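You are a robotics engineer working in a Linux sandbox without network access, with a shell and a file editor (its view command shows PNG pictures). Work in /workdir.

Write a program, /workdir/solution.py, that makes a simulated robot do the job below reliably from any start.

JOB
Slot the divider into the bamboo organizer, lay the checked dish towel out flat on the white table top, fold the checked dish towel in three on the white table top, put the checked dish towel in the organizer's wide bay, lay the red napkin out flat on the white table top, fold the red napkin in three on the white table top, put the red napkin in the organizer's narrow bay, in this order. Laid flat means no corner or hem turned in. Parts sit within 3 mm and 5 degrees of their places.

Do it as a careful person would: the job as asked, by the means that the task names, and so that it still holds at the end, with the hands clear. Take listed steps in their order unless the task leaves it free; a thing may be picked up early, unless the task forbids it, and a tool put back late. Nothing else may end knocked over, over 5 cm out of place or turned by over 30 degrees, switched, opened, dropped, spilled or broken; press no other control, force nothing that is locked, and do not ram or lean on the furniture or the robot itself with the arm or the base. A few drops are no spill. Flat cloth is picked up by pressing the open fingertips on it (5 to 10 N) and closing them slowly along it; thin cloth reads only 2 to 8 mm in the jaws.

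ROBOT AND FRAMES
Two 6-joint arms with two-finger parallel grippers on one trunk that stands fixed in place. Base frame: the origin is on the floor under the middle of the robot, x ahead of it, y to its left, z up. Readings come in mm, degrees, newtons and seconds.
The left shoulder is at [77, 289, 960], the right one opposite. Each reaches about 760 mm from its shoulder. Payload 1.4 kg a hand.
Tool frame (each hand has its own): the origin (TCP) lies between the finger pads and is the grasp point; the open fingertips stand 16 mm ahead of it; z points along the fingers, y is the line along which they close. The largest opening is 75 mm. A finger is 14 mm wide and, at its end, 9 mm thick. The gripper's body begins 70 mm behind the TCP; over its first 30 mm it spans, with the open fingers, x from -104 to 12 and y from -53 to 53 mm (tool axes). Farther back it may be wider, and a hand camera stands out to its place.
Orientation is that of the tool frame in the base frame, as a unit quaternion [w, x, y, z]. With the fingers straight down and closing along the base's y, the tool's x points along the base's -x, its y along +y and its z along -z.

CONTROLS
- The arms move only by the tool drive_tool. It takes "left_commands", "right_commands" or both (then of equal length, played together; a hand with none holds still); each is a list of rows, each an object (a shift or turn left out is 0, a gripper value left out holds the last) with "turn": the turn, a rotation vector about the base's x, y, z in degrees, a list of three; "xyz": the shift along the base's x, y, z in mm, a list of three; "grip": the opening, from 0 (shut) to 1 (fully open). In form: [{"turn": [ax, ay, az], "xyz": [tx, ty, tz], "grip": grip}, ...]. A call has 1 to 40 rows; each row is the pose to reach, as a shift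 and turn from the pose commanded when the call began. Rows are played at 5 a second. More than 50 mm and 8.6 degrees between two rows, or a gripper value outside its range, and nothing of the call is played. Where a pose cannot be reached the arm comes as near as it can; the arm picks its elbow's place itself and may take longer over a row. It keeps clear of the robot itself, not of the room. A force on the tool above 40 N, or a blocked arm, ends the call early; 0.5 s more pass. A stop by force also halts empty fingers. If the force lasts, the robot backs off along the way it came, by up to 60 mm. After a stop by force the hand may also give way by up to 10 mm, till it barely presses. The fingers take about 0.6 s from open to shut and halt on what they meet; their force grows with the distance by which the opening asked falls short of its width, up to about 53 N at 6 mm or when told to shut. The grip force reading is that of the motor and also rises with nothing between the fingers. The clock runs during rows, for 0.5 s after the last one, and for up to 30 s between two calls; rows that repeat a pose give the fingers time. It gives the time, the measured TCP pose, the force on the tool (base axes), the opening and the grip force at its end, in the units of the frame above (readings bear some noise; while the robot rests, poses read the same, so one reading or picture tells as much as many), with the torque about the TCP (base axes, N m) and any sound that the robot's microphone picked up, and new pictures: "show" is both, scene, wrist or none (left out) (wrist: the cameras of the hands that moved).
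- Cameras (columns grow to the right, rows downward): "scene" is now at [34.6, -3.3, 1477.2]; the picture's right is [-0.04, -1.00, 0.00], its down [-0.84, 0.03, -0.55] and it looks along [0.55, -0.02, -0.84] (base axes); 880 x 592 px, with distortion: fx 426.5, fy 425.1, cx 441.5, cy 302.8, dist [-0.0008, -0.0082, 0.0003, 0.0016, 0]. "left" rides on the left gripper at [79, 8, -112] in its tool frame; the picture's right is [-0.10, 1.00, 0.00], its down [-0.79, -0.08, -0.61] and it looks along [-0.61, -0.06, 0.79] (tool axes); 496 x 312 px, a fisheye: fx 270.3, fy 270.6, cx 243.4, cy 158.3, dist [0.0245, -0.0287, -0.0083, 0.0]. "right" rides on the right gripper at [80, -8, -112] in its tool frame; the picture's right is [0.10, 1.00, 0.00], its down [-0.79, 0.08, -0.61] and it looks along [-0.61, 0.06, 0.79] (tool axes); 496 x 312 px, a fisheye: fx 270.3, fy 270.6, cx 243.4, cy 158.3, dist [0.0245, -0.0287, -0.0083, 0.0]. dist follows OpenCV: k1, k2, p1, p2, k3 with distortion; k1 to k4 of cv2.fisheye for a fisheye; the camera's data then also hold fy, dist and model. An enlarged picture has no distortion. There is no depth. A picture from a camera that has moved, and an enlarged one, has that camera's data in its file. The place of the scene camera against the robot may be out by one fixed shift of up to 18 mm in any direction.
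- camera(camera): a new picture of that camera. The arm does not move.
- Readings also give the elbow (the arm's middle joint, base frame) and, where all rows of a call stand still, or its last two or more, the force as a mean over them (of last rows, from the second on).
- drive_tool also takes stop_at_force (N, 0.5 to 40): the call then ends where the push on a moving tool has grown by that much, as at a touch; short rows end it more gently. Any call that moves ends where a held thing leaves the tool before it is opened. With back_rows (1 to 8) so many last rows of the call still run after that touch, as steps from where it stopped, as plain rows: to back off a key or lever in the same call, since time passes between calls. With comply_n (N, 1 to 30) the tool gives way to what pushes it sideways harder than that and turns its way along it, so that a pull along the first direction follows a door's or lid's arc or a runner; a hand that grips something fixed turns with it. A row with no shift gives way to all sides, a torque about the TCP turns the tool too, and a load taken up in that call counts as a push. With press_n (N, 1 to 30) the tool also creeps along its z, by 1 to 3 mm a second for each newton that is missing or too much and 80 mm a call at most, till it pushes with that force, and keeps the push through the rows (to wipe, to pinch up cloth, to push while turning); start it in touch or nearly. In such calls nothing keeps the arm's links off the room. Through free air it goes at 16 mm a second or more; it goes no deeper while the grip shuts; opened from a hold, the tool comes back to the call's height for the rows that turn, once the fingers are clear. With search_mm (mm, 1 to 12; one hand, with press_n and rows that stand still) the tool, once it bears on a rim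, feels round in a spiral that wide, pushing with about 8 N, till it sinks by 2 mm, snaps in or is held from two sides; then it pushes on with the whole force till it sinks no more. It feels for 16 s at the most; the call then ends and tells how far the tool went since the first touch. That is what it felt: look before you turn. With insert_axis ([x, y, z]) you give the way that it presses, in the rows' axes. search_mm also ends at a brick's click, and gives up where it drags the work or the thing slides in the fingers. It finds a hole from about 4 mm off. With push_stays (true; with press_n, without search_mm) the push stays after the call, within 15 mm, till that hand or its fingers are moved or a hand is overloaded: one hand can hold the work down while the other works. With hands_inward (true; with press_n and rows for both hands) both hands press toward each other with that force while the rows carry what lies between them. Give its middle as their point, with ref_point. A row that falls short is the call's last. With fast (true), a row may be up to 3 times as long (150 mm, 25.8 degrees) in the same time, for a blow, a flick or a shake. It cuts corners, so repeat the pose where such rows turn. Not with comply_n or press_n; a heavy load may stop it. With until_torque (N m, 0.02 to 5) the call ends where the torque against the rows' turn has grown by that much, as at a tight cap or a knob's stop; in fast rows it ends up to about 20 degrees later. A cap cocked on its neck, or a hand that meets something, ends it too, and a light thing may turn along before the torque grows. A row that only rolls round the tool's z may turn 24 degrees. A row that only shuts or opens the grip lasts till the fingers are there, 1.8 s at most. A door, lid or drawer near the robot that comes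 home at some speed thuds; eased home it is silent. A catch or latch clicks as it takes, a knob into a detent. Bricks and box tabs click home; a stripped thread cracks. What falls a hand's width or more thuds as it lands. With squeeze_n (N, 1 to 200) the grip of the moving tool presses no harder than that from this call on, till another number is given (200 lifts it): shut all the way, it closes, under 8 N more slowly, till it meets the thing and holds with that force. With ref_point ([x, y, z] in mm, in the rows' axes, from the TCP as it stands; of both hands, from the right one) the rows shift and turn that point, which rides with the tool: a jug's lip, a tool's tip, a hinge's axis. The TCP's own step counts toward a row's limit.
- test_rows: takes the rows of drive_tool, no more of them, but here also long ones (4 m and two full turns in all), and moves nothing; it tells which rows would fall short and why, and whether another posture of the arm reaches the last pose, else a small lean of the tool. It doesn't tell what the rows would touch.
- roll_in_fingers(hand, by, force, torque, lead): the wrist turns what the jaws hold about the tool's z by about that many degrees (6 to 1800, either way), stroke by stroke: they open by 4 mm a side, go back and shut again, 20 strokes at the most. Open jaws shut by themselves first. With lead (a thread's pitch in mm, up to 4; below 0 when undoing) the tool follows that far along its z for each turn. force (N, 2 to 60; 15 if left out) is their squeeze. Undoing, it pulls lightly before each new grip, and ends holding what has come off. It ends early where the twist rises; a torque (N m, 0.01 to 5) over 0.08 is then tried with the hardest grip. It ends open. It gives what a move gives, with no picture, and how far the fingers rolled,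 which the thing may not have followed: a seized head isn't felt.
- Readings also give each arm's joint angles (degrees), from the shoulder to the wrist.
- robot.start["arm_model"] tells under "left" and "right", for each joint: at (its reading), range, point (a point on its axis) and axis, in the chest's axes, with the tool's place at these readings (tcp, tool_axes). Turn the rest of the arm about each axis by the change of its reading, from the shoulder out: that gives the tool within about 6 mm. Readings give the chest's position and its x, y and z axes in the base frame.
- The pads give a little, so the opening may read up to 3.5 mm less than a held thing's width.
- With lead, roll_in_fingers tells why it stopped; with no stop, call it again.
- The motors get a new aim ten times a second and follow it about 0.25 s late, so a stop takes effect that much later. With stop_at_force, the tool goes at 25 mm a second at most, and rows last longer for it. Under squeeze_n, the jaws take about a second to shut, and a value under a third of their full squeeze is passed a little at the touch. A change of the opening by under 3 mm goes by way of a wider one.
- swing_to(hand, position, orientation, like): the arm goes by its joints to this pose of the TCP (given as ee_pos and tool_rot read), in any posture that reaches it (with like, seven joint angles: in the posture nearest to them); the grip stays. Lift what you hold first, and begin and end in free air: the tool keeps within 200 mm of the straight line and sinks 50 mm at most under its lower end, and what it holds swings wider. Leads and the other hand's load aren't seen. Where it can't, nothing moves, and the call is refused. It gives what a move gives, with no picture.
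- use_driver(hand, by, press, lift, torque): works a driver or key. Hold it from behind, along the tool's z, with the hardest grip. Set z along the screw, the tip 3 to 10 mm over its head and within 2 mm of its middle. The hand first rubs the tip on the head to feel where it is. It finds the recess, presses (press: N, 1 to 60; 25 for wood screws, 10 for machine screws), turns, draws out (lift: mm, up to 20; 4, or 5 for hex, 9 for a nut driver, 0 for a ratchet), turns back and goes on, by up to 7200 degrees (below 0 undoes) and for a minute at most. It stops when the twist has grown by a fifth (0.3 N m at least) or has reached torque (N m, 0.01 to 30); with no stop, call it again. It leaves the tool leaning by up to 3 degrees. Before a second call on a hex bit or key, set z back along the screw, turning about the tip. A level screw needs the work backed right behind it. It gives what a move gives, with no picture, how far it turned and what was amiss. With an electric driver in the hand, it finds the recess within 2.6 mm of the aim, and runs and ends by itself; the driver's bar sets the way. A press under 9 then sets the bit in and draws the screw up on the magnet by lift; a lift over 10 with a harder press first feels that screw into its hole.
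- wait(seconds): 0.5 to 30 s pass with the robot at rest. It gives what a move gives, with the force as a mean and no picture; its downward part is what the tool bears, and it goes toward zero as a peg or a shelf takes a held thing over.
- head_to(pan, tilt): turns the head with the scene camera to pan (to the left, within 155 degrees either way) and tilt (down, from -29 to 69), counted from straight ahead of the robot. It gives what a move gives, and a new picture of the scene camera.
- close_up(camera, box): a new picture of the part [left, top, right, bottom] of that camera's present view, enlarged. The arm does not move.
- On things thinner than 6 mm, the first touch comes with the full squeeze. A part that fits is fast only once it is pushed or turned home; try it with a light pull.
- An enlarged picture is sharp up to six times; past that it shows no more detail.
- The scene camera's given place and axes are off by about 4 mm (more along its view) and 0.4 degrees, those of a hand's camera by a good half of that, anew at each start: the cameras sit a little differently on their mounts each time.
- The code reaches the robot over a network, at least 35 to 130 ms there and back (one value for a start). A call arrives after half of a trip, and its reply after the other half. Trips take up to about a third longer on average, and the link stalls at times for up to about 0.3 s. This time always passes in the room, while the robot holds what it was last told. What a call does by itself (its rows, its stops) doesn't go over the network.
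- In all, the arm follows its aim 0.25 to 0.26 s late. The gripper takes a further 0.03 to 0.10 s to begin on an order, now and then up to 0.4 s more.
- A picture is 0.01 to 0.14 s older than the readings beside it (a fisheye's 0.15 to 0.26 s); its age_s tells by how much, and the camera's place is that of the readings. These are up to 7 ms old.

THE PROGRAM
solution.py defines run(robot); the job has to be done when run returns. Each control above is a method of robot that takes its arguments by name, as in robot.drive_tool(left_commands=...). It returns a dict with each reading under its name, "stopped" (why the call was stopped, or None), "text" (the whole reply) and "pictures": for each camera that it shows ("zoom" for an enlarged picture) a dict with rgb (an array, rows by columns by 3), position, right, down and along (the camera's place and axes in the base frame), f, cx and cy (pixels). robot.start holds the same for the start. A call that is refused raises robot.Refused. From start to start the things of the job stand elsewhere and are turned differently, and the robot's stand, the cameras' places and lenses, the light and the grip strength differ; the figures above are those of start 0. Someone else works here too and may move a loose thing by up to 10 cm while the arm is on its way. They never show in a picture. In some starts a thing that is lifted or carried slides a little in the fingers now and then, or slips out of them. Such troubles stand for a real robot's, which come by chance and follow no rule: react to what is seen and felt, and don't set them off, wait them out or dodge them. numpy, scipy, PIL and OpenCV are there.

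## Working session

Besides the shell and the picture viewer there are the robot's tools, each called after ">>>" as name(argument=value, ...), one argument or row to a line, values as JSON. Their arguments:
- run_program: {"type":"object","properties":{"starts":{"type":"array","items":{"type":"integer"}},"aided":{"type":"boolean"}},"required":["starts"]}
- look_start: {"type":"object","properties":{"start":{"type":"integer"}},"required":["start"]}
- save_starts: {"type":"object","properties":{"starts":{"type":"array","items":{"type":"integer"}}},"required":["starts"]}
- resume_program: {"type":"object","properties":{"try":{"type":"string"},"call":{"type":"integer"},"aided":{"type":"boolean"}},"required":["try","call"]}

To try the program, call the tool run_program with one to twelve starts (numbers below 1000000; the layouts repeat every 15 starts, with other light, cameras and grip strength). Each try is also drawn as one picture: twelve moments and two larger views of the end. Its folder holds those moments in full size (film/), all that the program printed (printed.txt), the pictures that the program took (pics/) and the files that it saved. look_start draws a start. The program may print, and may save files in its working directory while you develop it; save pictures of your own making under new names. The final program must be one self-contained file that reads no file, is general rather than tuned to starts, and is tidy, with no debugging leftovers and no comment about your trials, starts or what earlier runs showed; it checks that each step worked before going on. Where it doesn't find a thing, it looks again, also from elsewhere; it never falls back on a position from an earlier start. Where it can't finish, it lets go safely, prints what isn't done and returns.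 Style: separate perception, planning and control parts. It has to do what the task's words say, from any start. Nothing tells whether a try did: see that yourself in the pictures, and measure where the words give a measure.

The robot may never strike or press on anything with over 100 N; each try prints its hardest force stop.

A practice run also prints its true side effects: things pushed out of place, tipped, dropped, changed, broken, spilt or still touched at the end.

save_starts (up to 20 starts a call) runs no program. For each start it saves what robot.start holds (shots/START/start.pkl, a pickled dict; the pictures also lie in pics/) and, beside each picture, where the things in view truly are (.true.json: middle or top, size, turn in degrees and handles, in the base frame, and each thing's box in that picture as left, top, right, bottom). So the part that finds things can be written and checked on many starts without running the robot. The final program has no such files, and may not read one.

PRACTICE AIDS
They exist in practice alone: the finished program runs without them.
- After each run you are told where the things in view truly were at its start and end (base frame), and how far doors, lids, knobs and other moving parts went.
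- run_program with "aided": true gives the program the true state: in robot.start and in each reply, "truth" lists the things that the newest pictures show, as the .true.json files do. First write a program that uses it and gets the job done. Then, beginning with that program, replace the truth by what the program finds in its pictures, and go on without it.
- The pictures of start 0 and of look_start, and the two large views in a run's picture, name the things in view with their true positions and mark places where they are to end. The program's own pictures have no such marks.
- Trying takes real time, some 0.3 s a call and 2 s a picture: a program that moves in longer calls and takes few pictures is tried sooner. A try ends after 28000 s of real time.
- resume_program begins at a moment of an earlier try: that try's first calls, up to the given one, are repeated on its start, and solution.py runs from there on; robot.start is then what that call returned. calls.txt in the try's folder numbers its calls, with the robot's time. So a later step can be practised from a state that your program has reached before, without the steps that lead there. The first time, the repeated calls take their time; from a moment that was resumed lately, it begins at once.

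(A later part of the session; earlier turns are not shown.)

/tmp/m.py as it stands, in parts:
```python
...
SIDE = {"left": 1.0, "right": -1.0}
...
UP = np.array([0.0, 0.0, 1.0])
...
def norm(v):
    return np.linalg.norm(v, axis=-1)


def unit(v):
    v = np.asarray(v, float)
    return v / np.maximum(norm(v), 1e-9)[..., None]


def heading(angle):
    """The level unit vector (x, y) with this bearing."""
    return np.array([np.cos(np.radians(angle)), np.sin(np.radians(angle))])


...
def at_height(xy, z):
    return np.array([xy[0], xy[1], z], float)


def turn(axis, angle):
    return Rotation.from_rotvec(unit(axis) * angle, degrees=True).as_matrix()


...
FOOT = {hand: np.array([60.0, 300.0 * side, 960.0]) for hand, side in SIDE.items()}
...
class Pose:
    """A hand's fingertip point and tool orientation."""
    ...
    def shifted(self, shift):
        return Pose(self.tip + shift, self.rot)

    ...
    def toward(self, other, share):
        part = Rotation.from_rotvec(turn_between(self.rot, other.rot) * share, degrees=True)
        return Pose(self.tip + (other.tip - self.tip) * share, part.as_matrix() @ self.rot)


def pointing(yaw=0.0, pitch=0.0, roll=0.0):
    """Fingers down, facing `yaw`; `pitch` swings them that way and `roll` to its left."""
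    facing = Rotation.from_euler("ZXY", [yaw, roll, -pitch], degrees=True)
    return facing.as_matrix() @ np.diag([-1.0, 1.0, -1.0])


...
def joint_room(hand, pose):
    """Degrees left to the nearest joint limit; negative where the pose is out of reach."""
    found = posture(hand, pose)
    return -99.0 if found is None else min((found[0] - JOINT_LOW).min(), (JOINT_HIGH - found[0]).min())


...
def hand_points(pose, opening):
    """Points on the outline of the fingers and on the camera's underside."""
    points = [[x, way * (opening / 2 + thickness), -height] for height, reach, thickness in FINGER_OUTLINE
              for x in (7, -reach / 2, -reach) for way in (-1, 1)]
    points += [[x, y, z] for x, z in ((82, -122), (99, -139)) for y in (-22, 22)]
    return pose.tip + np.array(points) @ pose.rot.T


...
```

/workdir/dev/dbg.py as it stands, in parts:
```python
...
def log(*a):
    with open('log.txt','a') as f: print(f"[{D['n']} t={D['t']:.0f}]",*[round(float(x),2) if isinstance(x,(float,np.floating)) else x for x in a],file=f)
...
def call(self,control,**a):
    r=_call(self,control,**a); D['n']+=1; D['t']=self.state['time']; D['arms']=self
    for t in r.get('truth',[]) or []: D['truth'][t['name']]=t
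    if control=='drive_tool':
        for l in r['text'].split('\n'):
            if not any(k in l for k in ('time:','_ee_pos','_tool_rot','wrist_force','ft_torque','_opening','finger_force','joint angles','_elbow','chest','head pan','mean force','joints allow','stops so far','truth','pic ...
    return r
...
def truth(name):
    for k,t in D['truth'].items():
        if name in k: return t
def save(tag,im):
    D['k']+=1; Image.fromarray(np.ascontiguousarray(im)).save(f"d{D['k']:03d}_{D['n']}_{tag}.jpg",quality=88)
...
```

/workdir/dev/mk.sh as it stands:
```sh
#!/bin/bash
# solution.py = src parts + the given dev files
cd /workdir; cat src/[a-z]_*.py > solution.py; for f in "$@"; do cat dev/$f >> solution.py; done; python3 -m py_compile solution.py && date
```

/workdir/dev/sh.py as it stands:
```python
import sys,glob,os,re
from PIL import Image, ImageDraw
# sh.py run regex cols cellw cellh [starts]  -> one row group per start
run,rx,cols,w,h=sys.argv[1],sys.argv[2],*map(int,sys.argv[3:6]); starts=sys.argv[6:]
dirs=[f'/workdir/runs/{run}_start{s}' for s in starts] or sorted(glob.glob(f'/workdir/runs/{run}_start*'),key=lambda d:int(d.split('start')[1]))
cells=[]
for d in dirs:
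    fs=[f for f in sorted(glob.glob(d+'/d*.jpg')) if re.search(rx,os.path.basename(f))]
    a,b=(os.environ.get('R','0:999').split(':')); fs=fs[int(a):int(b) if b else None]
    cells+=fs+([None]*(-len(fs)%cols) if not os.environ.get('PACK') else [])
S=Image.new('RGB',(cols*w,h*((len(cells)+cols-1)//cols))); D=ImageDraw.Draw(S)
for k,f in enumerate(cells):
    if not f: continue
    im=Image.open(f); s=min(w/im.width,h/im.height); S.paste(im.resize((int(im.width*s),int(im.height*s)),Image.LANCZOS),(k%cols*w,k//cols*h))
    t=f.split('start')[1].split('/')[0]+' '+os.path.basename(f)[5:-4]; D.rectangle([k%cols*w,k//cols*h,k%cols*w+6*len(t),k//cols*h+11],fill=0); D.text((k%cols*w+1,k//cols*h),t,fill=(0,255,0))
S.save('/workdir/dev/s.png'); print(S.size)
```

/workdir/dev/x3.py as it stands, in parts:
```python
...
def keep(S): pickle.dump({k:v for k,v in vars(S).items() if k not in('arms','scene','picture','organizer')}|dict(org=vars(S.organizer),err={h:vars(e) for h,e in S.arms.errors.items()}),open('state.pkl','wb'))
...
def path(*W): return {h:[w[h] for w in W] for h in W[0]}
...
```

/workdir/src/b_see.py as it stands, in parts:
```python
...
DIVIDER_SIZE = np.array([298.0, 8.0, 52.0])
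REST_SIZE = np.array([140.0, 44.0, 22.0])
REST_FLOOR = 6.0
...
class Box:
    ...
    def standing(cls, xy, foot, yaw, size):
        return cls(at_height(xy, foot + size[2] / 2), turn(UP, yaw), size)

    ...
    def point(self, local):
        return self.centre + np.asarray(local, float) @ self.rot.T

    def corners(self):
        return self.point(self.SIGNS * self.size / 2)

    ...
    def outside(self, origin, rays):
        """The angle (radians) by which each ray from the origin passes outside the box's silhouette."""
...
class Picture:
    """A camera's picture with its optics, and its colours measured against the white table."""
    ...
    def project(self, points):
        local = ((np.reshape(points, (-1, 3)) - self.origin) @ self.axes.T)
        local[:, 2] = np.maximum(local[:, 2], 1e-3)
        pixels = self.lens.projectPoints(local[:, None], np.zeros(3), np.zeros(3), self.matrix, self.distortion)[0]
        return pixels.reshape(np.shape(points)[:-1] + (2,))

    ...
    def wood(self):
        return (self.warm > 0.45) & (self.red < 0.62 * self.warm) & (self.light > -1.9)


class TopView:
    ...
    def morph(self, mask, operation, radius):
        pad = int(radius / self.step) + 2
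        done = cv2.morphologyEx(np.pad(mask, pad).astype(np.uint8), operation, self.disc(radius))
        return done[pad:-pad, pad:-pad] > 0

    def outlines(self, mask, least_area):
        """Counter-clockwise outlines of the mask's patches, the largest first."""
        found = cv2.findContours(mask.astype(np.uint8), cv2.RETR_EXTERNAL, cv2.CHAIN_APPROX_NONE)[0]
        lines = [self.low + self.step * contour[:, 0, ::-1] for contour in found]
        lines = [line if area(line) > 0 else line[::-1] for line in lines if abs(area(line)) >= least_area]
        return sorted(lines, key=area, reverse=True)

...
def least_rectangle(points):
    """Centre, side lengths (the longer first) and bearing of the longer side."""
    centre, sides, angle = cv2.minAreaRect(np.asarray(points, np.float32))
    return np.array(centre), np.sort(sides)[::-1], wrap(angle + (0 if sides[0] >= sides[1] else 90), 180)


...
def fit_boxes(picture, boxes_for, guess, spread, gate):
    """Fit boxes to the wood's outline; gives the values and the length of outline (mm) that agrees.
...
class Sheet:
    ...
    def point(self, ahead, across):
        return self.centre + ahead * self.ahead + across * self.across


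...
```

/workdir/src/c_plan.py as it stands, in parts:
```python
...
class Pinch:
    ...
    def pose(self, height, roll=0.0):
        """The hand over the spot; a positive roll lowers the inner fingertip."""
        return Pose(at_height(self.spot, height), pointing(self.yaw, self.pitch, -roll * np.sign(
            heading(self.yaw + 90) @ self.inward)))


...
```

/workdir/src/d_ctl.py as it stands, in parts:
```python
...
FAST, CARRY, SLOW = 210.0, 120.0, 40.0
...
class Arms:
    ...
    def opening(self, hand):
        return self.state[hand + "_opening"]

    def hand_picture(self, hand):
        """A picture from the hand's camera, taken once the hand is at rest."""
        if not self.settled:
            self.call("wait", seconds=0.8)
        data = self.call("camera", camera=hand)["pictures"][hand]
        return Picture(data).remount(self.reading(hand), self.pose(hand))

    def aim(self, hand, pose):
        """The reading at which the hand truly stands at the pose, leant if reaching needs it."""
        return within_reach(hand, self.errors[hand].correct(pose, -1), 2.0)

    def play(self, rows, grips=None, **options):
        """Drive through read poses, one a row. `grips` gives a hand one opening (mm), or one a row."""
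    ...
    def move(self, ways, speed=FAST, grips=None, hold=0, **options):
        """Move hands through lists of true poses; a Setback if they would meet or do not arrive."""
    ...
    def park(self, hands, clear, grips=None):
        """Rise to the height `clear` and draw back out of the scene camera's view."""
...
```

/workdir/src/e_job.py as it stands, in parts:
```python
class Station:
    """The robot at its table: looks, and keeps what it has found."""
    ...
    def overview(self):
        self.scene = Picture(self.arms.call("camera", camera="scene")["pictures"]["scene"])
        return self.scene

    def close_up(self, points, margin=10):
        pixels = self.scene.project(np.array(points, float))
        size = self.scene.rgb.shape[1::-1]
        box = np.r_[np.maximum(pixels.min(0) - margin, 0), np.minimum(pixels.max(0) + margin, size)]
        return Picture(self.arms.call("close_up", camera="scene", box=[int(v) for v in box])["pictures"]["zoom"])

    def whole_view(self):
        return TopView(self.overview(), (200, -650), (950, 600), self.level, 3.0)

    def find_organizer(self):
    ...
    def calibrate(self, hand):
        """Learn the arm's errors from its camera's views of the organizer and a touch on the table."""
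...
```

View /workdir/start0/pics/000_scene.png

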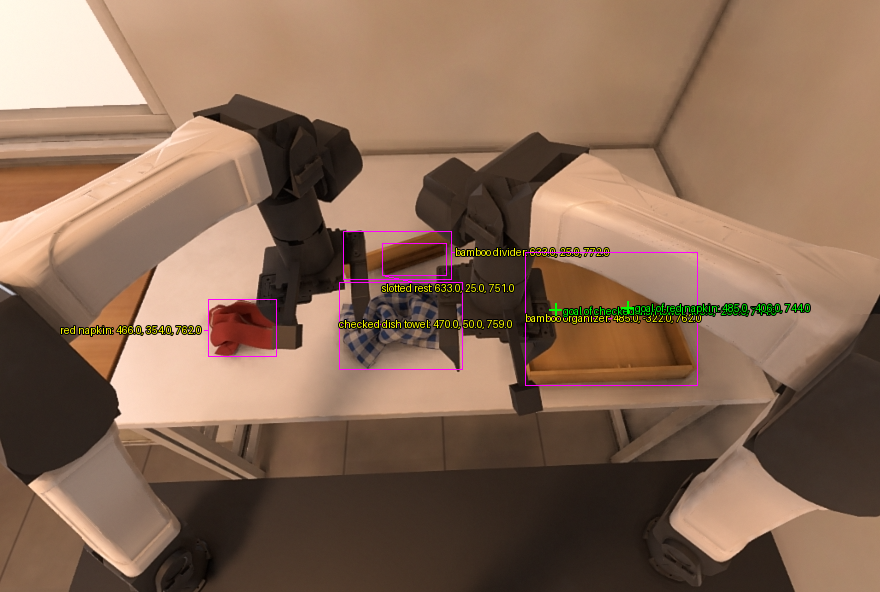

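```bash
cd /workdir; cat src/a_base.py src/b_see.py src/c_plan.py > /tmp/m.py; cat > dev/t13.py <<'E'
import sys; sys.path.insert(0,'/tmp')
from m import *
L={0:(633,25,-69),1:(677,41,-92),2:(674,7,-107),3:(653,1,-86),4:(625,5,-87),5:(650,34,-70),6:(610,19,-91),7:(704,-12,-117),8:(615,18,-88),9:(628,69,-102),10:(620,13,-94),11:(722,-64,-88),12:(657,-8,-93),13:(693,1,-64),14:(673,-45,-90)}
for k,(x,y,yaw) in L.items():
    u=at_height(heading(yaw+180),0); n=at_height(heading(yaw+90),0); out=[]
    for h,ss in (('right',(0,-50,-100,-135)),('left',(0,135))):
      for s in ss:
        cell=[]
        for ths in ((0,),(20,),(40,),(60,)):
            best=99
            for lean,th,fl in product(range(0,70,3),ths,(0,1)):
                z=np.array([0,0,-1.]); z=np.cos(np.radians(th))*z-SIDE[h]*np.sin(np.radians(th))*u
                Q=turn(np.cross([0,0,-1.],n),lean); z=Q@z; yv=Q@n*(1,-1)[fl]; M=np.c_[np.cross(yv,z),yv,z]
                P=Pose(np.array([x,y,785.])+s*u+16*z,M)
                if joint_room(h,P)>4 and hand_points(P,30)[:,2].min()>745: best=lean; break
            cell.append('%2d'%best)
        out.append(f'{h[0]}{s}:'+'/'.join(cell))
    print('%2d'%k,*out)
E
python3 dev/t13.py; cat dev/e2.py
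```

```text
 0 r0:33/33/33/42 r-50:33/33/33/48 r-100:33/33/36/54 r-135:33/33/39/69 l0:66/30/ 9/ 0 l135:18/ 0/ 0/ 0
 1 r0:48/39/39/36 r-50:39/33/30/27 r-100:33/27/27/24 r-135:27/24/24/21 l0:36/33/30/30 l135:27/27/27/33
 2 r0:99/51/30/15 r-50:63/33/18/ 3 r-100:45/24/ 9/ 0 r-135:33/18/ 3/ 0 l0:39/39/39/51 l135:39/39/45/99
 3 r0:33/30/27/27 r-50:30/27/24/24 r-100:24/24/24/24 r-135:24/24/21/27 l0:48/27/24/18 l135:18/15/12/ 9
 4 r0:27/21/21/15 r-50:21/18/15/12 r-100:18/15/15/15 r-135:18/15/15/15 l0:45/18/12/ 9 l135:12/ 9/ 6/ 3
 5 r0:39/39/39/48 r-50:36/36/39/51 r-100:36/36/42/60 r-135:36/36/45/66 l0:69/33/15/ 0 l135:21/ 6/ 0/ 0
 6 r0:42/18/12/ 6 r-50:30/12/ 6/ 3 r-100:15/ 9/ 6/ 3 r-135:12/ 6/ 6/ 3 l0:21/15/12/ 6 l135: 9/ 9/ 9/ 9
 7 r0:99/66/39/18 r-50:99/45/21/ 0 r-100:60/27/ 9/ 0 r-135:45/18/ 0/ 0 l0:54/51/60/99 l135:57/63/99/99
 8 r0:36/21/15/12 r-50:21/15/12/ 9 r-100:18/12/12/ 9 r-135:15/12/12/ 9 l0:36/15/ 9/ 3 l135: 9/ 6/ 6/ 3
 9 r0:99/48/27/ 9 r-50:60/30/15/ 0 r-100:42/21/ 6/ 0 r-135:30/12/ 0/ 0 l0:21/21/21/24 l135:21/21/27/69
10 r0:48/27/15/ 6 r-50:36/12/ 6/ 3 r-100:15/ 9/ 3/ 0 r-135:12/ 6/ 3/ 0 l0:24/18/18/12 l135:15/15/15/18
11 r0:45/45/42/48 r-50:42/42/39/48 r-100:39/39/39/48 r-135:39/36/39/51 l0:99/99/99/99 l135:42/42/39/42
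12 r0:42/27/24/18 r-50:27/21/21/15 r-100:21/18/18/15 r-135:18/15/15/15 l0:36/30/30/27 l135:24/24/21/24
13 r0:48/45/54/99 r-50:48/48/60/99 r-100:48/51/69/99 r-135:51/54/99/99 l0:99/66/36/15 l135:42/18/ 0/ 0
14 r0:33/30/27/27 r-50:30/27/24/24 r-100:24/24/24/24 r-135:24/24/21/27 l0:48/39/39/36 l135:30/27/24/24
def press_pinch(b,h,p,M,open0=0.55,press=6):
    b.move({h:[(p+[0,0,70],M,open0)]})
    b.go(h,p+[0,0,24],M,step=20); b.log('above',h)
    b.go(h,p+[0,0,-10],M,step=5,stop_at_force=5); b.log('touch',h)
    P,Q=b.pos(h),b.rot(h)
    b.rows({h:[(P,Q,open0)]*3+[(P,Q,open0*(1-i/6)) for i in range(1,7)]+[(P,Q,0)]*2},press_n=press,show='wrist'); b.log('pinch',h)
def run(robot):
    b=Bot(robot); h='right'
    b.call('camera',camera='scene')
    for z in (820,816):
        t=b.truth('divider'); c=np.array(t['centre'])
        b.go(h,b.pos(h)+np.array([485,-344.5,z])-c,rot(UP,-t['yaw'])@b.rot(h),step=10,show='scene'); b.log('d',h); print(b.truth('divider'))
    b.zoom([[320,-345,780],[350,-345,800]],30); b.zoom([[630,-345,780],[650,-345,800]],30)
    b.go(h,b.pos(h)-[0,0,50],step=5,stop_at_force=8,show='scene'); b.log('in',h); print(b.truth('divider'),b.truth('bamboo org'))
    b.move({h:[(None,None,0.4)]},hold=2); b.go(h,b.pos(h)+[0,0,100],show='scene'); print(b.truth('divider'),b.truth('bamboo org'))
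    C=np.array(b.truth('towel')['corners']); c=C.mean(0)
    for h,k in (('right',2),('left',3)):
        p=C[k]+unit(c-C[k])*18; p[2]=740
        yaw=azim(h,p); pit=min_pitch(h,p+[0,0,70],yaw); print(h,p,yaw,pit)
        M=tool(yaw,pit)
        b.move({h:[([400,200*SIDE[h],900],tool(yaw,pit))]})
        press_pinch(b,h,p,M)
        b.zoom([p],40)
    b.move({h:[(b.pos(h)+[0,0,40],None)] for h in SIDE},step=15,show='both'); b.log('lift','left','right'); print(b.truth('towel'))
    b.move({h:[([480,70+100*SIDE[h],1050],tool(-20*SIDE[h],30))] for h in SIDE},step=25,show='both'); b.log('lift','left','right'); print(b.truth('towel'))
    b.move({h:[([480,70+150*SIDE[h],1050],tool(-20*SIDE[h],30))] for h in SIDE},step=15,show='both'); b.log('lift','left','right'); print(b.truth('towel'))
```

```bash
cd /workdir; cat > dev/x12.py <<'E'
def divider_in_rest(values, level):
    x, y, yaw, slid = values
    return [Box.standing([x, y], level + REST_FLOOR, yaw, DIVIDER_SIZE),
            Box.standing([x, y] + heading(yaw) * slid, level, yaw, REST_SIZE)]
def find_divider(S):
    view = S.whole_view()
    rays = unit(view.points.reshape(-1, 3) - S.scene.origin)
    apart = S.organizer.outside(S.scene.origin, rays).reshape(view.wood.shape) > 0.006
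    patches = [least_rectangle(l) for l in view.outlines(view.morph(view.wood & apart, cv2.MORPH_OPEN, 6), 4000)]
    log(patches)
    patches = [p for p in patches if 200 < p[1][0] < 360 and 25 < p[1][1] < 110 and abs(p[0][1]) < 500 and p[0][0]>300]
    centre, _, yaw = patches[0]
    guess = [*(centre - 0.03 * (centre - S.scene.origin[:2])), yaw, 0]
    pic = S.close_up(divider_in_rest(guess, S.level)[0].corners(), 20)
    v, ag = fit_boxes(pic, lambda v: divider_in_rest(v, S.level), guess, [20, 20, 5, 20], 25)
    boxes = divider_in_rest(v, S.level); over(pic,boxes,'div'); log('div', v-[*S.off,0,0], ag, truth('divider')['centre'],truth('divider')['yaw'])
    return boxes
def over(pic,boxes,tag):
    im=pic.rgb.astype(np.uint8).copy()
    for b in boxes:
        c=b.corners()
        for i,j in Box.EDGES:
            for p in pic.project(np.linspace(c[i],c[j],2+int(norm(c[i]-c[j])/6))): cv2.circle(im,(int(round(p[0])),int(round(p[1]))),0,(0,255,0),-1)
    save(tag,im)
def plan_grasp(div,level):
    best=np.inf,None
    for yaw in (div.yaw,div.yaw+180):
        along=at_height(heading(yaw),0); away=np.cross(along,UP); sg=np.sign(away@(div.centre-FOOT['right'])); away*=sg
        for s,th in product((0,25,50),(0,10,20,28)):
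            top=div.centre+UP*26-along*s; edge=at_height(top-away*22,level); rot=pointing(yaw,th); ax=along*-sg
            def at(lean,depth): return Pose(top+turn(ax,lean)@-UP*depth,turn(ax,lean)@rot)
            lean=next((l for l in range(0,60,2) if joint_room('right',at(l,15))>5),None)
            if lean is None: continue
            def tipped(t): return Pose(edge+turn(ax,t)@(top-UP*22-edge),turn(ax,t)@rot)
            tip=next((t for t in range(0,60,2) if joint_room('right',tipped(t))>5),60)
            cost=tip+s/7+th/8
            if cost<best[0]: best=cost,(at(lean,15),tipped(tip),turn(ax,tip)@UP,lean,tip,s,th,turn(ax,tip)@turn(UP,yaw),edge+turn(ax,tip)@(div.centre-edge))
    return best[1]
def tlog(S,tag):
    S.overview(); log(tag,*[(t['centre'],t['yaw'],t['tilt']) for t in (truth('divider'),truth('slotted'),truth('bamboo org')) if t])
def pick_divider(S):
    A=S.arms; h='right'; boxes=find_divider(S); start,held,up,lean,tip,s,th,drot,dc=plan_grasp(boxes[0],S.level); log('plan',lean,tip,s,th)
    hover=start.shifted(-start.rot[:,2]*25+UP*25); A.move({h:[hover.shifted(UP*70-start.rot[:,2]*40),hover]},[FAST,CARRY],grips={h:48},hold=2)
    pic=A.hand_picture(h); mv=lambda v:[Box(b.centre+v,b.rot,b.size) for b in boxes]
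    v,ag=fit_boxes(pic,mv,[0,0,0],[6,6,4],14); over(pic,mv(v),'hand'); log('hand fit',v,ag); A.errors[h].trim-=v
    A.move({h:[start]},SLOW,hold=2); log('err',A.pose(h).tip-start.tip); A.move({h:[start]},SLOW,hold=1)
    n=6; A.play({h:[A.aim(h,start.toward(held,k/n)) for k in range(1,n+1)]+[A.aim(h,held)]*2},{h:[36,28,21,15,10,5,0,0]}); tlog(S,'closed'); log(A.opening(h))
    rel=(held.rot.T@(dc-held.tip),held.rot.T@drot)
    A.move({h:[held.shifted(up*26),held.shifted(up*40+UP*70)]},[25,CARRY]); tlog(S,'lifted'); log(A.opening(h)); A.errors[h].trim[:]=0
    return rel
def held_box(A,rel): p=A.pose('right'); return Box(p.tip+p.rot@rel[0],p.rot@rel[1],DIVIDER_SIZE)
def hand_for(rel,centre,rot): r=rot@rel[1].T; return Pose(centre-r@rel[0],r)
def measure(S,rel,tag):
    A=S.arms; A.call('wait',seconds=0.5); b=held_box(A,rel); S.overview(); pic=S.close_up(b.corners(),15)
    mk=lambda v:[Box(b.centre+b.rot@v[:3],b.rot@Rotation.from_rotvec(v[3:],degrees=True).as_matrix(),b.size)]
    v,ag=fit_boxes(pic,mk,np.zeros(6),[8,2,3,1.5,4,1.5],20); m=mk(v)[0]; over(pic,[m],tag); t=truth('divider')
    log(tag,v,ag,'meas',m.centre-[*S.off,S.level-740],m.yaw,np.degrees(m.rot[2,0]),'true',t['centre'],t['yaw'],t['tilt'],t['foot_top_z'])
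    p=A.pose('right'); return p.rot.T@(m.centre-p.tip),p.rot.T@m.rot
def setup1(robot):
    S=Station(robot); A=S.arms
    A.park(SIDE,0,grips={h:0 for h in SIDE}); A.call('head_to',pan=0,tilt=56); S.find_organizer(); S.calibrate('right')
    S.off=S.organizer.centre[:2]-[485,-322]; keep(S); return S
@guarded
def run(robot):
    S=setup1(robot); A=S.arms; h='right'; O=S.organizer; rel=pick_divider(S)
    side=hand_for(rel,O.point([0,215,70]),O.rot); A.move({h:[side.shifted(UP*50),side]},CARRY,hold=2); rel=measure(S,rel,'side')
    for z in (70,58):
        goal=hand_for(rel,O.point([0,-23,z]),O.rot); A.move({h:[goal]},CARRY,hold=2); A.move({h:[goal]},SLOW,hold=2)
    A.call('wait',seconds=0.5); b=held_box(A,rel); S.overview(); t=truth('divider'); log('over meas',b.centre-[*S.off,S.level-740],b.yaw,np.degrees(b.rot[2,0]),'true',t['centre'],t['yaw'],t['tilt'],t['foot_top_z'])
    pic=S.close_up(b.corners(),25); over(pic,[],'over')
    for e in (-1,1): over(S.close_up([b.point([e*149+a,c,-26]) for a in (-35,35) for c in (-35,35)],0),[b],'end')
    keep(S); pickle.dump(rel,open('rel.pkl','wb'))
E
dev/mk.sh dbg.py x3.py x12.py
```

```text
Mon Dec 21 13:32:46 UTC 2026
```

>>> run_program(
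  starts=[0,1,6,7,11,13],
  aided=true,
)

```text
start 0: the program ran to its end; ended at 65 s after 46 calls; force stops 0; side effects: linen divider is still touched; picture: runs/028_start0/film.png
truly, at the start (base frame, mm): bamboo divider middle [633.0, 25.0, 772.0], turned -69.0 degrees; checked dish towel middle [470.0, 50.0, 759.0]; white table top top [635.0, -22.0, 740.0], turned 90.0 degrees; organizer's wide bay top [485.0, -260.0, 744.0], turned 0.0 degrees; red napkin middle [466.0, 354.0, 762.0]; organizer's narrow bay top [485.0, -406.0, 744.0], turned 0.0 degrees; bamboo organizer middle [485.0, -322.0, 762.0], turned 0.0 degrees; slotted rest middle [633.0, 25.0, 751.0], turned -69.0 degrees
truly, at the end (base frame, mm): bamboo divider middle [485.0, -342.0, 816.0], turned 0.0 degrees; checked dish towel middle [470.0, 50.0, 759.0]; white table top top [635.0, -22.0, 740.0], turned 90.0 degrees; organizer's wide bay top [485.0, -260.0, 744.0], turned 0.0 degrees; red napkin middle [466.0, 354.0, 762.0]; organizer's narrow bay top [485.0, -406.0, 744.0], turned 0.0 degrees; bamboo organizer middle [485.0, -322.0, 762.0], turned 0.0 degrees; slotted rest middle [615.0, 17.0, 751.0], turned -68.0 degrees

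start 1: the program ran to its end; ended at 63 s after 46 calls; force stops 0; side effects: linen divider is still touched; picture: runs/028_start1/film.png
truly, at the start (base frame, mm): bamboo divider middle [677.0, 41.0, 772.0], turned -92.0 degrees; checked dish towel middle [470.0, 49.0, 759.0]; white table top top [635.0, -22.0, 740.0], turned 90.0 degrees; organizer's wide bay top [485.0, -261.0, 744.0], turned 0.0 degrees; red napkin middle [466.0, 353.0, 762.0]; organizer's narrow bay top [485.0, -407.0, 744.0], turned 0.0 degrees; bamboo organizer middle [485.0, -322.0, 762.0], turned 0.0 degrees
truly, at the end (base frame, mm): bamboo divider middle [485.0, -343.0, 816.0], turned 179.0 degrees; checked dish towel middle [470.0, 49.0, 759.0]; white table top top [635.0, -22.0, 740.0], turned 90.0 degrees; organizer's wide bay top [485.0, -261.0, 744.0], turned 0.0 degrees; red napkin middle [466.0, 353.0, 762.0]; organizer's narrow bay top [485.0, -407.0, 744.0], turned 0.0 degrees; bamboo organizer middle [485.0, -322.0, 762.0], turned 0.0 degrees; slotted rest middle [646.0, 40.0, 751.0], turned -92.0 degrees

start 6: the program ran to its end; ended at 67 s after 46 calls; force stops 0; side effects: linen divider is still touched; picture: runs/028_start6/film.png
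truly, at the start (base frame, mm): bamboo divider middle [610.0, 19.0, 772.0], turned -91.0 degrees; checked dish towel middle [470.0, 50.0, 759.0]; white table top top [635.0, -22.0, 740.0], turned 90.0 degrees; organizer's wide bay top [485.0, -260.0, 744.0], turned 0.0 degrees; red napkin middle [466.0, 354.0, 762.0]; organizer's narrow bay top [485.0, -406.0, 744.0], turned 0.0 degrees; bamboo organizer middle [485.0, -322.0, 762.0], turned 0.0 degrees; slotted rest middle [610.0, 19.0, 751.0], turned -91.0 degrees
truly, at the end (base frame, mm): bamboo divider middle [484.0, -342.0, 820.0], turned -180.0 degrees; checked dish towel middle [470.0, 50.0, 759.0]; white table top top [635.0, -22.0, 740.0], turned 90.0 degrees; organizer's wide bay top [485.0, -260.0, 744.0], turned 0.0 degrees; red napkin middle [466.0, 354.0, 762.0]; organizer's narrow bay top [485.0, -406.0, 744.0], turned 0.0 degrees; bamboo organizer middle [485.0, -322.0, 762.0], turned 0.0 degrees; slotted rest middle [598.0, 18.0, 751.0], turned -92.0 degrees

start 7: the program ran to its end; ended at 63 s after 46 calls; force stops 0; side effects: linen divider is still touched; picture: runs/028_start7/film.png
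truly, at the start (base frame, mm): bamboo divider middle [704.0, -12.0, 772.0], turned -117.0 degrees; checked dish towel middle [470.0, 49.0, 759.0]; white table top top [635.0, -22.0, 740.0], turned 90.0 degrees; organizer's wide bay top [485.0, -261.0, 744.0], turned 0.0 degrees; red napkin middle [466.0, 353.0, 762.0]; organizer's narrow bay top [485.0, -407.0, 744.0], turned 0.0 degrees; bamboo organizer middle [485.0, -322.0, 762.0], turned 0.0 degrees; slotted rest middle [704.0, -12.0, 751.0], turned -117.0 degrees
truly, at the end (base frame, mm): bamboo divider middle [484.0, -343.0, 824.0], turned 180.0 degrees; checked dish towel middle [470.0, 49.0, 759.0]; white table top top [635.0, -22.0, 740.0], turned 90.0 degrees; organizer's wide bay top [485.0, -261.0, 744.0], turned 0.0 degrees; red napkin middle [466.0, 353.0, 762.0]; organizer's narrow bay top [485.0, -407.0, 744.0], turned 0.0 degrees; bamboo organizer middle [485.0, -322.0, 762.0], turned 0.0 degrees; slotted rest middle [682.0, -5.0, 751.0], turned -117.0 degrees

start 11: the program ran to its end; ended at 61 s after 46 calls; force stops 0; side effects: linen divider is still touched; picture: runs/028_start11/film.png
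truly, at the start (base frame, mm): bamboo divider middle [722.0, -64.0, 772.0], turned -88.0 degrees; checked dish towel middle [470.0, 49.0, 759.0]; white table top top [635.0, -22.0, 740.0], turned 90.0 degrees; organizer's wide bay top [485.0, -261.0, 744.0], turned 0.0 degrees; red napkin middle [466.0, 353.0, 762.0]; organizer's narrow bay top [485.0, -407.0, 744.0], turned 0.0 degrees; bamboo organizer middle [485.0, -322.0, 762.0], turned 0.0 degrees
truly, at the end (base frame, mm): bamboo divider middle [484.0, -341.0, 813.0], turned 0.0 degrees; checked dish towel middle [470.0, 49.0, 759.0]; white table top top [635.0, -22.0, 740.0], turned 90.0 degrees; organizer's wide bay top [485.0, -260.0, 744.0], turned 0.0 degrees; red napkin middle [466.0, 353.0, 762.0]; organizer's narrow bay top [485.0, -406.0, 744.0], turned 0.0 degrees; bamboo organizer middle [485.0, -322.0, 762.0], turned 0.0 degrees; slotted rest middle [711.0, -67.0, 751.0], turned -88.0 degrees

start 13: the program ran to its end; ended at 66 s after 47 calls; force stops 0; side effects: linen divider is still touched; picture: runs/028_start13/film.png
truly, at the start (base frame, mm): bamboo divider middle [693.0, 1.0, 772.0], turned -64.0 degrees; checked dish towel middle [470.0, 49.0, 759.0]; white table top top [635.0, -22.0, 740.0], turned 90.0 degrees; organizer's wide bay top [485.0, -261.0, 744.0], turned 0.0 degrees; red napkin middle [466.0, 353.0, 762.0]; organizer's narrow bay top [485.0, -407.0, 744.0], turned 0.0 degrees; bamboo organizer middle [485.0, -322.0, 762.0], turned 0.0 degrees
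truly, at the end (base frame, mm): bamboo divider middle [482.0, -342.0, 818.0], turned 0.0 degrees; checked dish towel middle [470.0, 49.0, 759.0]; white table top top [635.0, -22.0, 740.0], turned 90.0 degrees; organizer's wide bay top [485.0, -261.0, 744.0], turned 0.0 degrees; red napkin middle [466.0, 353.0, 762.0]; organizer's narrow bay top [485.0, -407.0, 744.0], turned 0.0 degrees; bamboo organizer middle [485.0, -322.0, 762.0], turned 0.0 degrees; slotted rest middle [667.0, -9.0, 751.0], turned -64.0 degrees
```

```bash
cd /workdir; for i in 0 1 6 7 11 13; do echo "$i: "; grep -v -E "touch err|cal right|array|end real" runs/028_start$i/log.txt | cut -d']' -f2- | cut -c1-190; done; python3 dev/sh.py 028 '.' 6 330 250 0 7 13
```

```text
0: 
 div [632.8  25.3 -68.7   0.3] 558.18 [633.0, 25.0, 772.0] -69.0
 plan 34 28 0 0
 hand fit [ 3.7 -4.9  1.2] 315.4
 err [ 1.3 -0.4  0.1]
 closed ([623.0, 21.0, 777.0], -69.0, 29) ([633.0, 25.0, 758.0], -69.0, 21) ([485.0, -322.0, 762.0], 0.0, 0)
 7.1
 lifted ([595.0, 9.0, 873.0], -68.0, 26) ([615.0, 17.0, 751.0], -68.0, 0) ([485.0, -322.0, 762.0], 0.0, 0)
 7.1
 side [-5.8 -0.8 -0.2 -0.8 -0.6  0. ] 296.05 meas [ 481.5 -107.3  837.4] -0.22 0.75 true [482.0, -108.0, 834.0] -1.0 0 [807.0, 860.0]
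 over meas [ 484.3 -345.1  819.3] 0.36 -0.15 true [485.0, -342.0, 816.0] 0.0 1 [787.0, 845.0]
1: 
 div [677.2  41.2  87.9  -0.8] 681.97 [677.0, 41.0, 772.0] -92.0
 plan 42 32 0 28
 hand fit [1.3 9.1 2.3] 168.83
 err [0.9 1.3 4.5]
 closed ([667.0, 45.0, 777.0], -92.0, 35) ([678.0, 44.0, 760.0], -92.0, 26) ([485.0, -322.0, 762.0], 0.0, 0)
 7.2
 lifted ([630.0, 45.0, 863.0], -92.0, 30) ([646.0, 40.0, 751.0], -92.0, 0) ([485.0, -322.0, 762.0], 0.0, 0)
 7.2
 side [-3.4 -1.7  0.3 -0.9 -0.5  0.4] 291.41 meas [ 478.8 -109.5  834.6] 0.76 -0.0 true [480.0, -110.0, 830.0] -179.0 1 [802.0, 858.0]
 over meas [ 484.8 -344.6  819.5] -0.01 -0.14 true [485.0, -343.0, 816.0] 179.0 1 [787.0, 845.0]
6: 
 div [608.8  19.2  88.9  -0.5] 669.97 [610.0, 19.0, 772.0] -91.0
 plan 22 18 0 28
 hand fit [-0.9 -2.5  1.6] 146.6
 err [-0.2  0.2 -1.5]
 closed ([601.0, 19.0, 776.0], -92.0, 18) ([607.0, 19.0, 755.0], -92.0, 10) ([485.0, -322.0, 762.0], 0.0, 0)
 7.5
 lifted ([584.0, 22.0, 884.0], -91.0, 17) ([598.0, 18.0, 751.0], -92.0, 0) ([485.0, -322.0, 762.0], 0.0, 0)
 7.5
 side [ 7.7 -2.2  1.2 -0.8 -0.1  0.1] 267.94 meas [ 490.4 -109.5  832.7] 0.35 -0.14 true [490.0, -110.0, 832.0] -180.0 0 [806.0, 859.0]
 over meas [ 484.3 -345.3  818.9] 0.38 -0.31 true [484.0, -342.0, 820.0] -180.0 1 [794.0, 846.0]
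7: 
 div [702.5 -11.   63.2   0. ] 518.91 [704.0, -12.0, 772.0] -117.0
 plan 36 30 50 28
 hand fit [ 1.8  4.8 -1.2] 182.05
 err [ 1.4 -0.2  2.9]
 closed ([691.0, -5.0, 777.0], -117.0, 30) ([700.0, -9.0, 759.0], -117.0, 23) ([485.0, -322.0, 762.0], 0.0, 0)
 7.3
 lifted ([662.0, 9.0, 877.0], -116.0, 28) ([682.0, -5.0, 751.0], -117.0, 0) ([485.0, -322.0, 762.0], 0.0, 0)
 7.3
 side [ 1.  -3.7  1.3 -0.6 -0.1  0.3] 147.32 meas [ 484.6 -110.6  838.1] 0.43 0.23 true [483.0, -110.0, 842.0] 180.0 1 [814.0, 870.0]
 over meas [ 484.9 -346.1  819.4] 0.27 -0.17 true [484.0, -343.0, 824.0] 180.0 1 [797.0, 851.0]
11: 
 div [724.8 -64.6 -88.4   0.2] 699.01 [722.0, -64.0, 772.0] -88.0
 plan 44 34 0 0
 hand fit [ 7.4 -3.1  1.7] 298.94
 err [5.2 2.  2.6]
 closed ([707.0, -66.0, 777.0], -88.0, 34) ([719.0, -66.0, 759.0], -88.0, 25) ([485.0, -322.0, 762.0], 0.0, 0)
 7.1
 lifted ([679.0, -67.0, 869.0], -87.0, 31) ([711.0, -67.0, 751.0], -88.0, 0) ([485.0, -322.0, 762.0], 0.0, 0)
 7.1
 side [-3.1 -1.1  0.2 -0.  -0.1  0.3] 299.77 meas [ 484.1 -107.3  828.1] -0.61 -0.65 true [483.0, -107.0, 824.0] -1.0 1 [794.0, 853.0]
 over meas [ 485.1 -345.3  818.5] -0.5 -0.23 true [484.0, -341.0, 813.0] 0.0 1 [785.0, 842.0]
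13: 
 div [692.9   2.2 -64.2   0.2] 507.93 [693.0, 1.0, 772.0] -64.0
 plan 44 34 0 0
 hand fit [0.5 1.3 2.4] 306.45
 err [ 2.1 -0.3  2. ]
 closed ([676.0, -4.0, 778.0], -64.0, 38) ([688.0, 1.0, 761.0], -64.0, 31) ([485.0, -322.0, 762.0], 0.0, 0)
 7.6
 lifted ([648.0, -18.0, 870.0], -64.0, 34) ([667.0, -9.0, 751.0], -64.0, 0) ([485.0, -322.0, 762.0], 0.0, 0)
 7.6
 side [-0.2 -4.   1.7 -0.5 -0.3  0.1] 305.27 meas [ 486.4 -110.1  839.6] 0.17 1.66 true [486.0, -110.0, 837.0] 0.0 2 [808.0, 866.0]
 over meas [ 484.8 -345.2  819.9] 0.18 -0.18 true [482.0, -342.0, 818.0] 0.0 1 [790.0, 846.0]
(1980, 750)
```

View /workdir/dev/s.png

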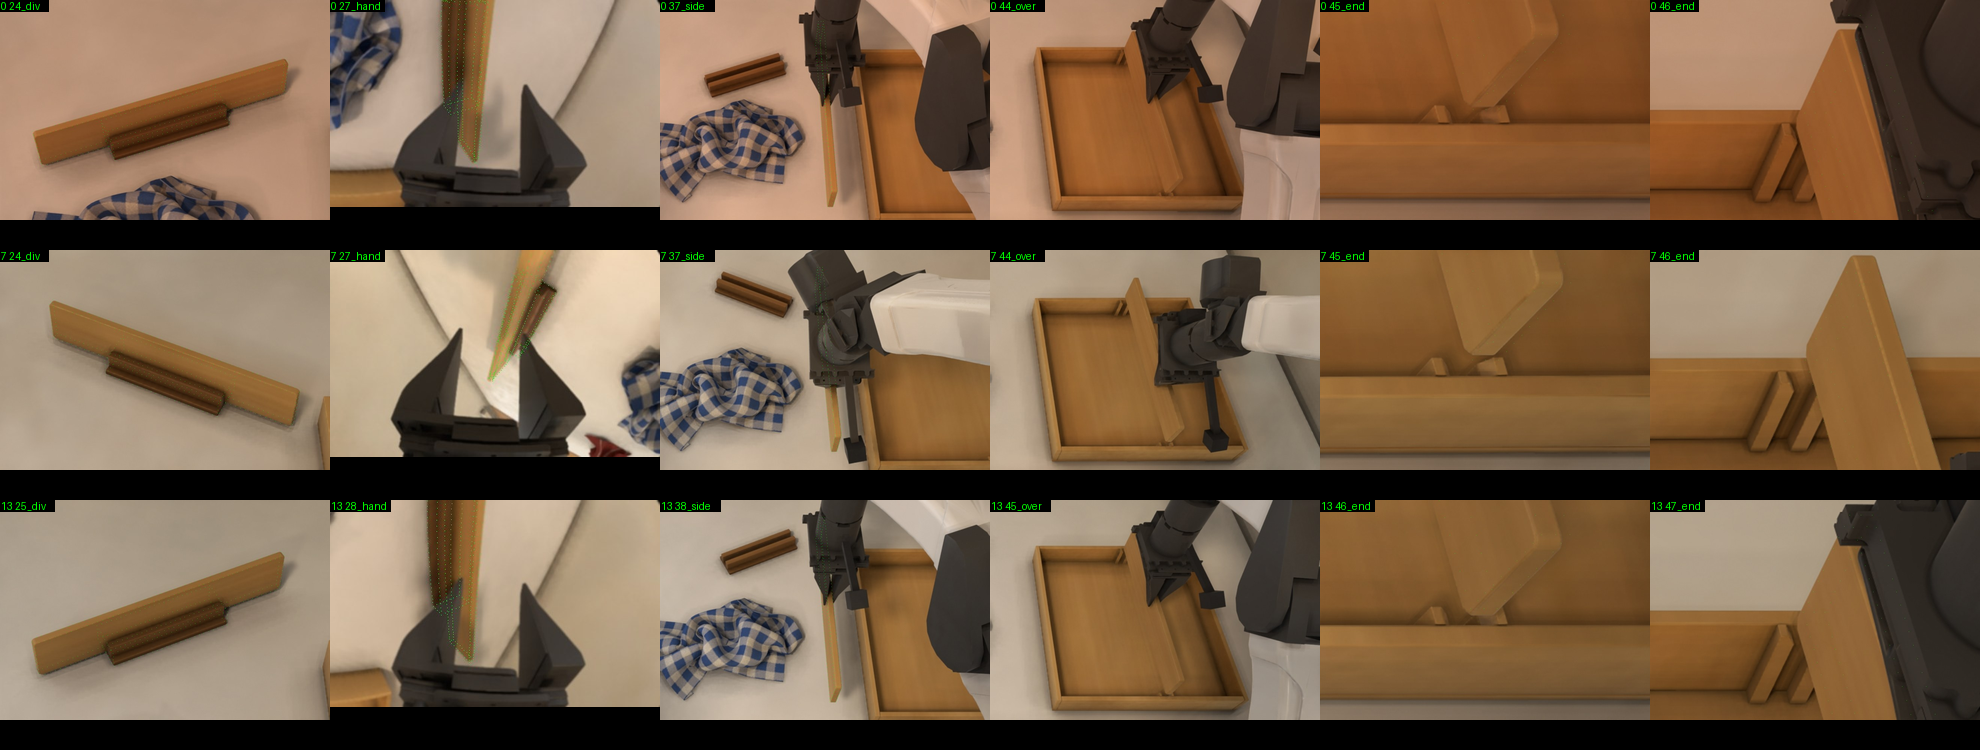

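```bash
cd /workdir; ls runs/028_start7/pics | tail -8; cat src/a_base.py src/b_see.py src/c_plan.py > /tmp/m.py; cat > dev/pl.py <<'E'
import sys,glob,json; sys.path.insert(0,'/tmp')
from m import *
from PIL import Image
np.set_printoptions(precision=1,suppress=True,linewidth=200)
def load(f):
    d=json.load(open(f[:-4]+'.json')); d['rgb']=np.array(Image.open(f).convert('RGB')); return d
E
cat > dev/t14.py <<'E'
from pl import *
out=[]
for s in (7,1):
    f=sorted(glob.glob(f'../runs/028_start{s}/pics/*zoom*.png'))[-3]; P=Picture(load(f))
    g=ndimage.gaussian_gradient_magnitude(P.light,1.3); print(P.rgb.shape,P.focal)
    out.append(np.hstack([P.rgb,np.dstack([np.clip(g/0.03,0,1)*255]*3)]).astype(np.uint8))
Image.fromarray(np.vstack(out)).save('s.png')
E
cd dev; python3 t14.py
```

```text
050_scene.json
050_scene.png
051_zoom.json
051_zoom.png
052_zoom.json
052_zoom.png
053_zoom.json
053_zoom.png
(587, 880, 3) 1281.8
(587, 880, 3) 1214.9
```

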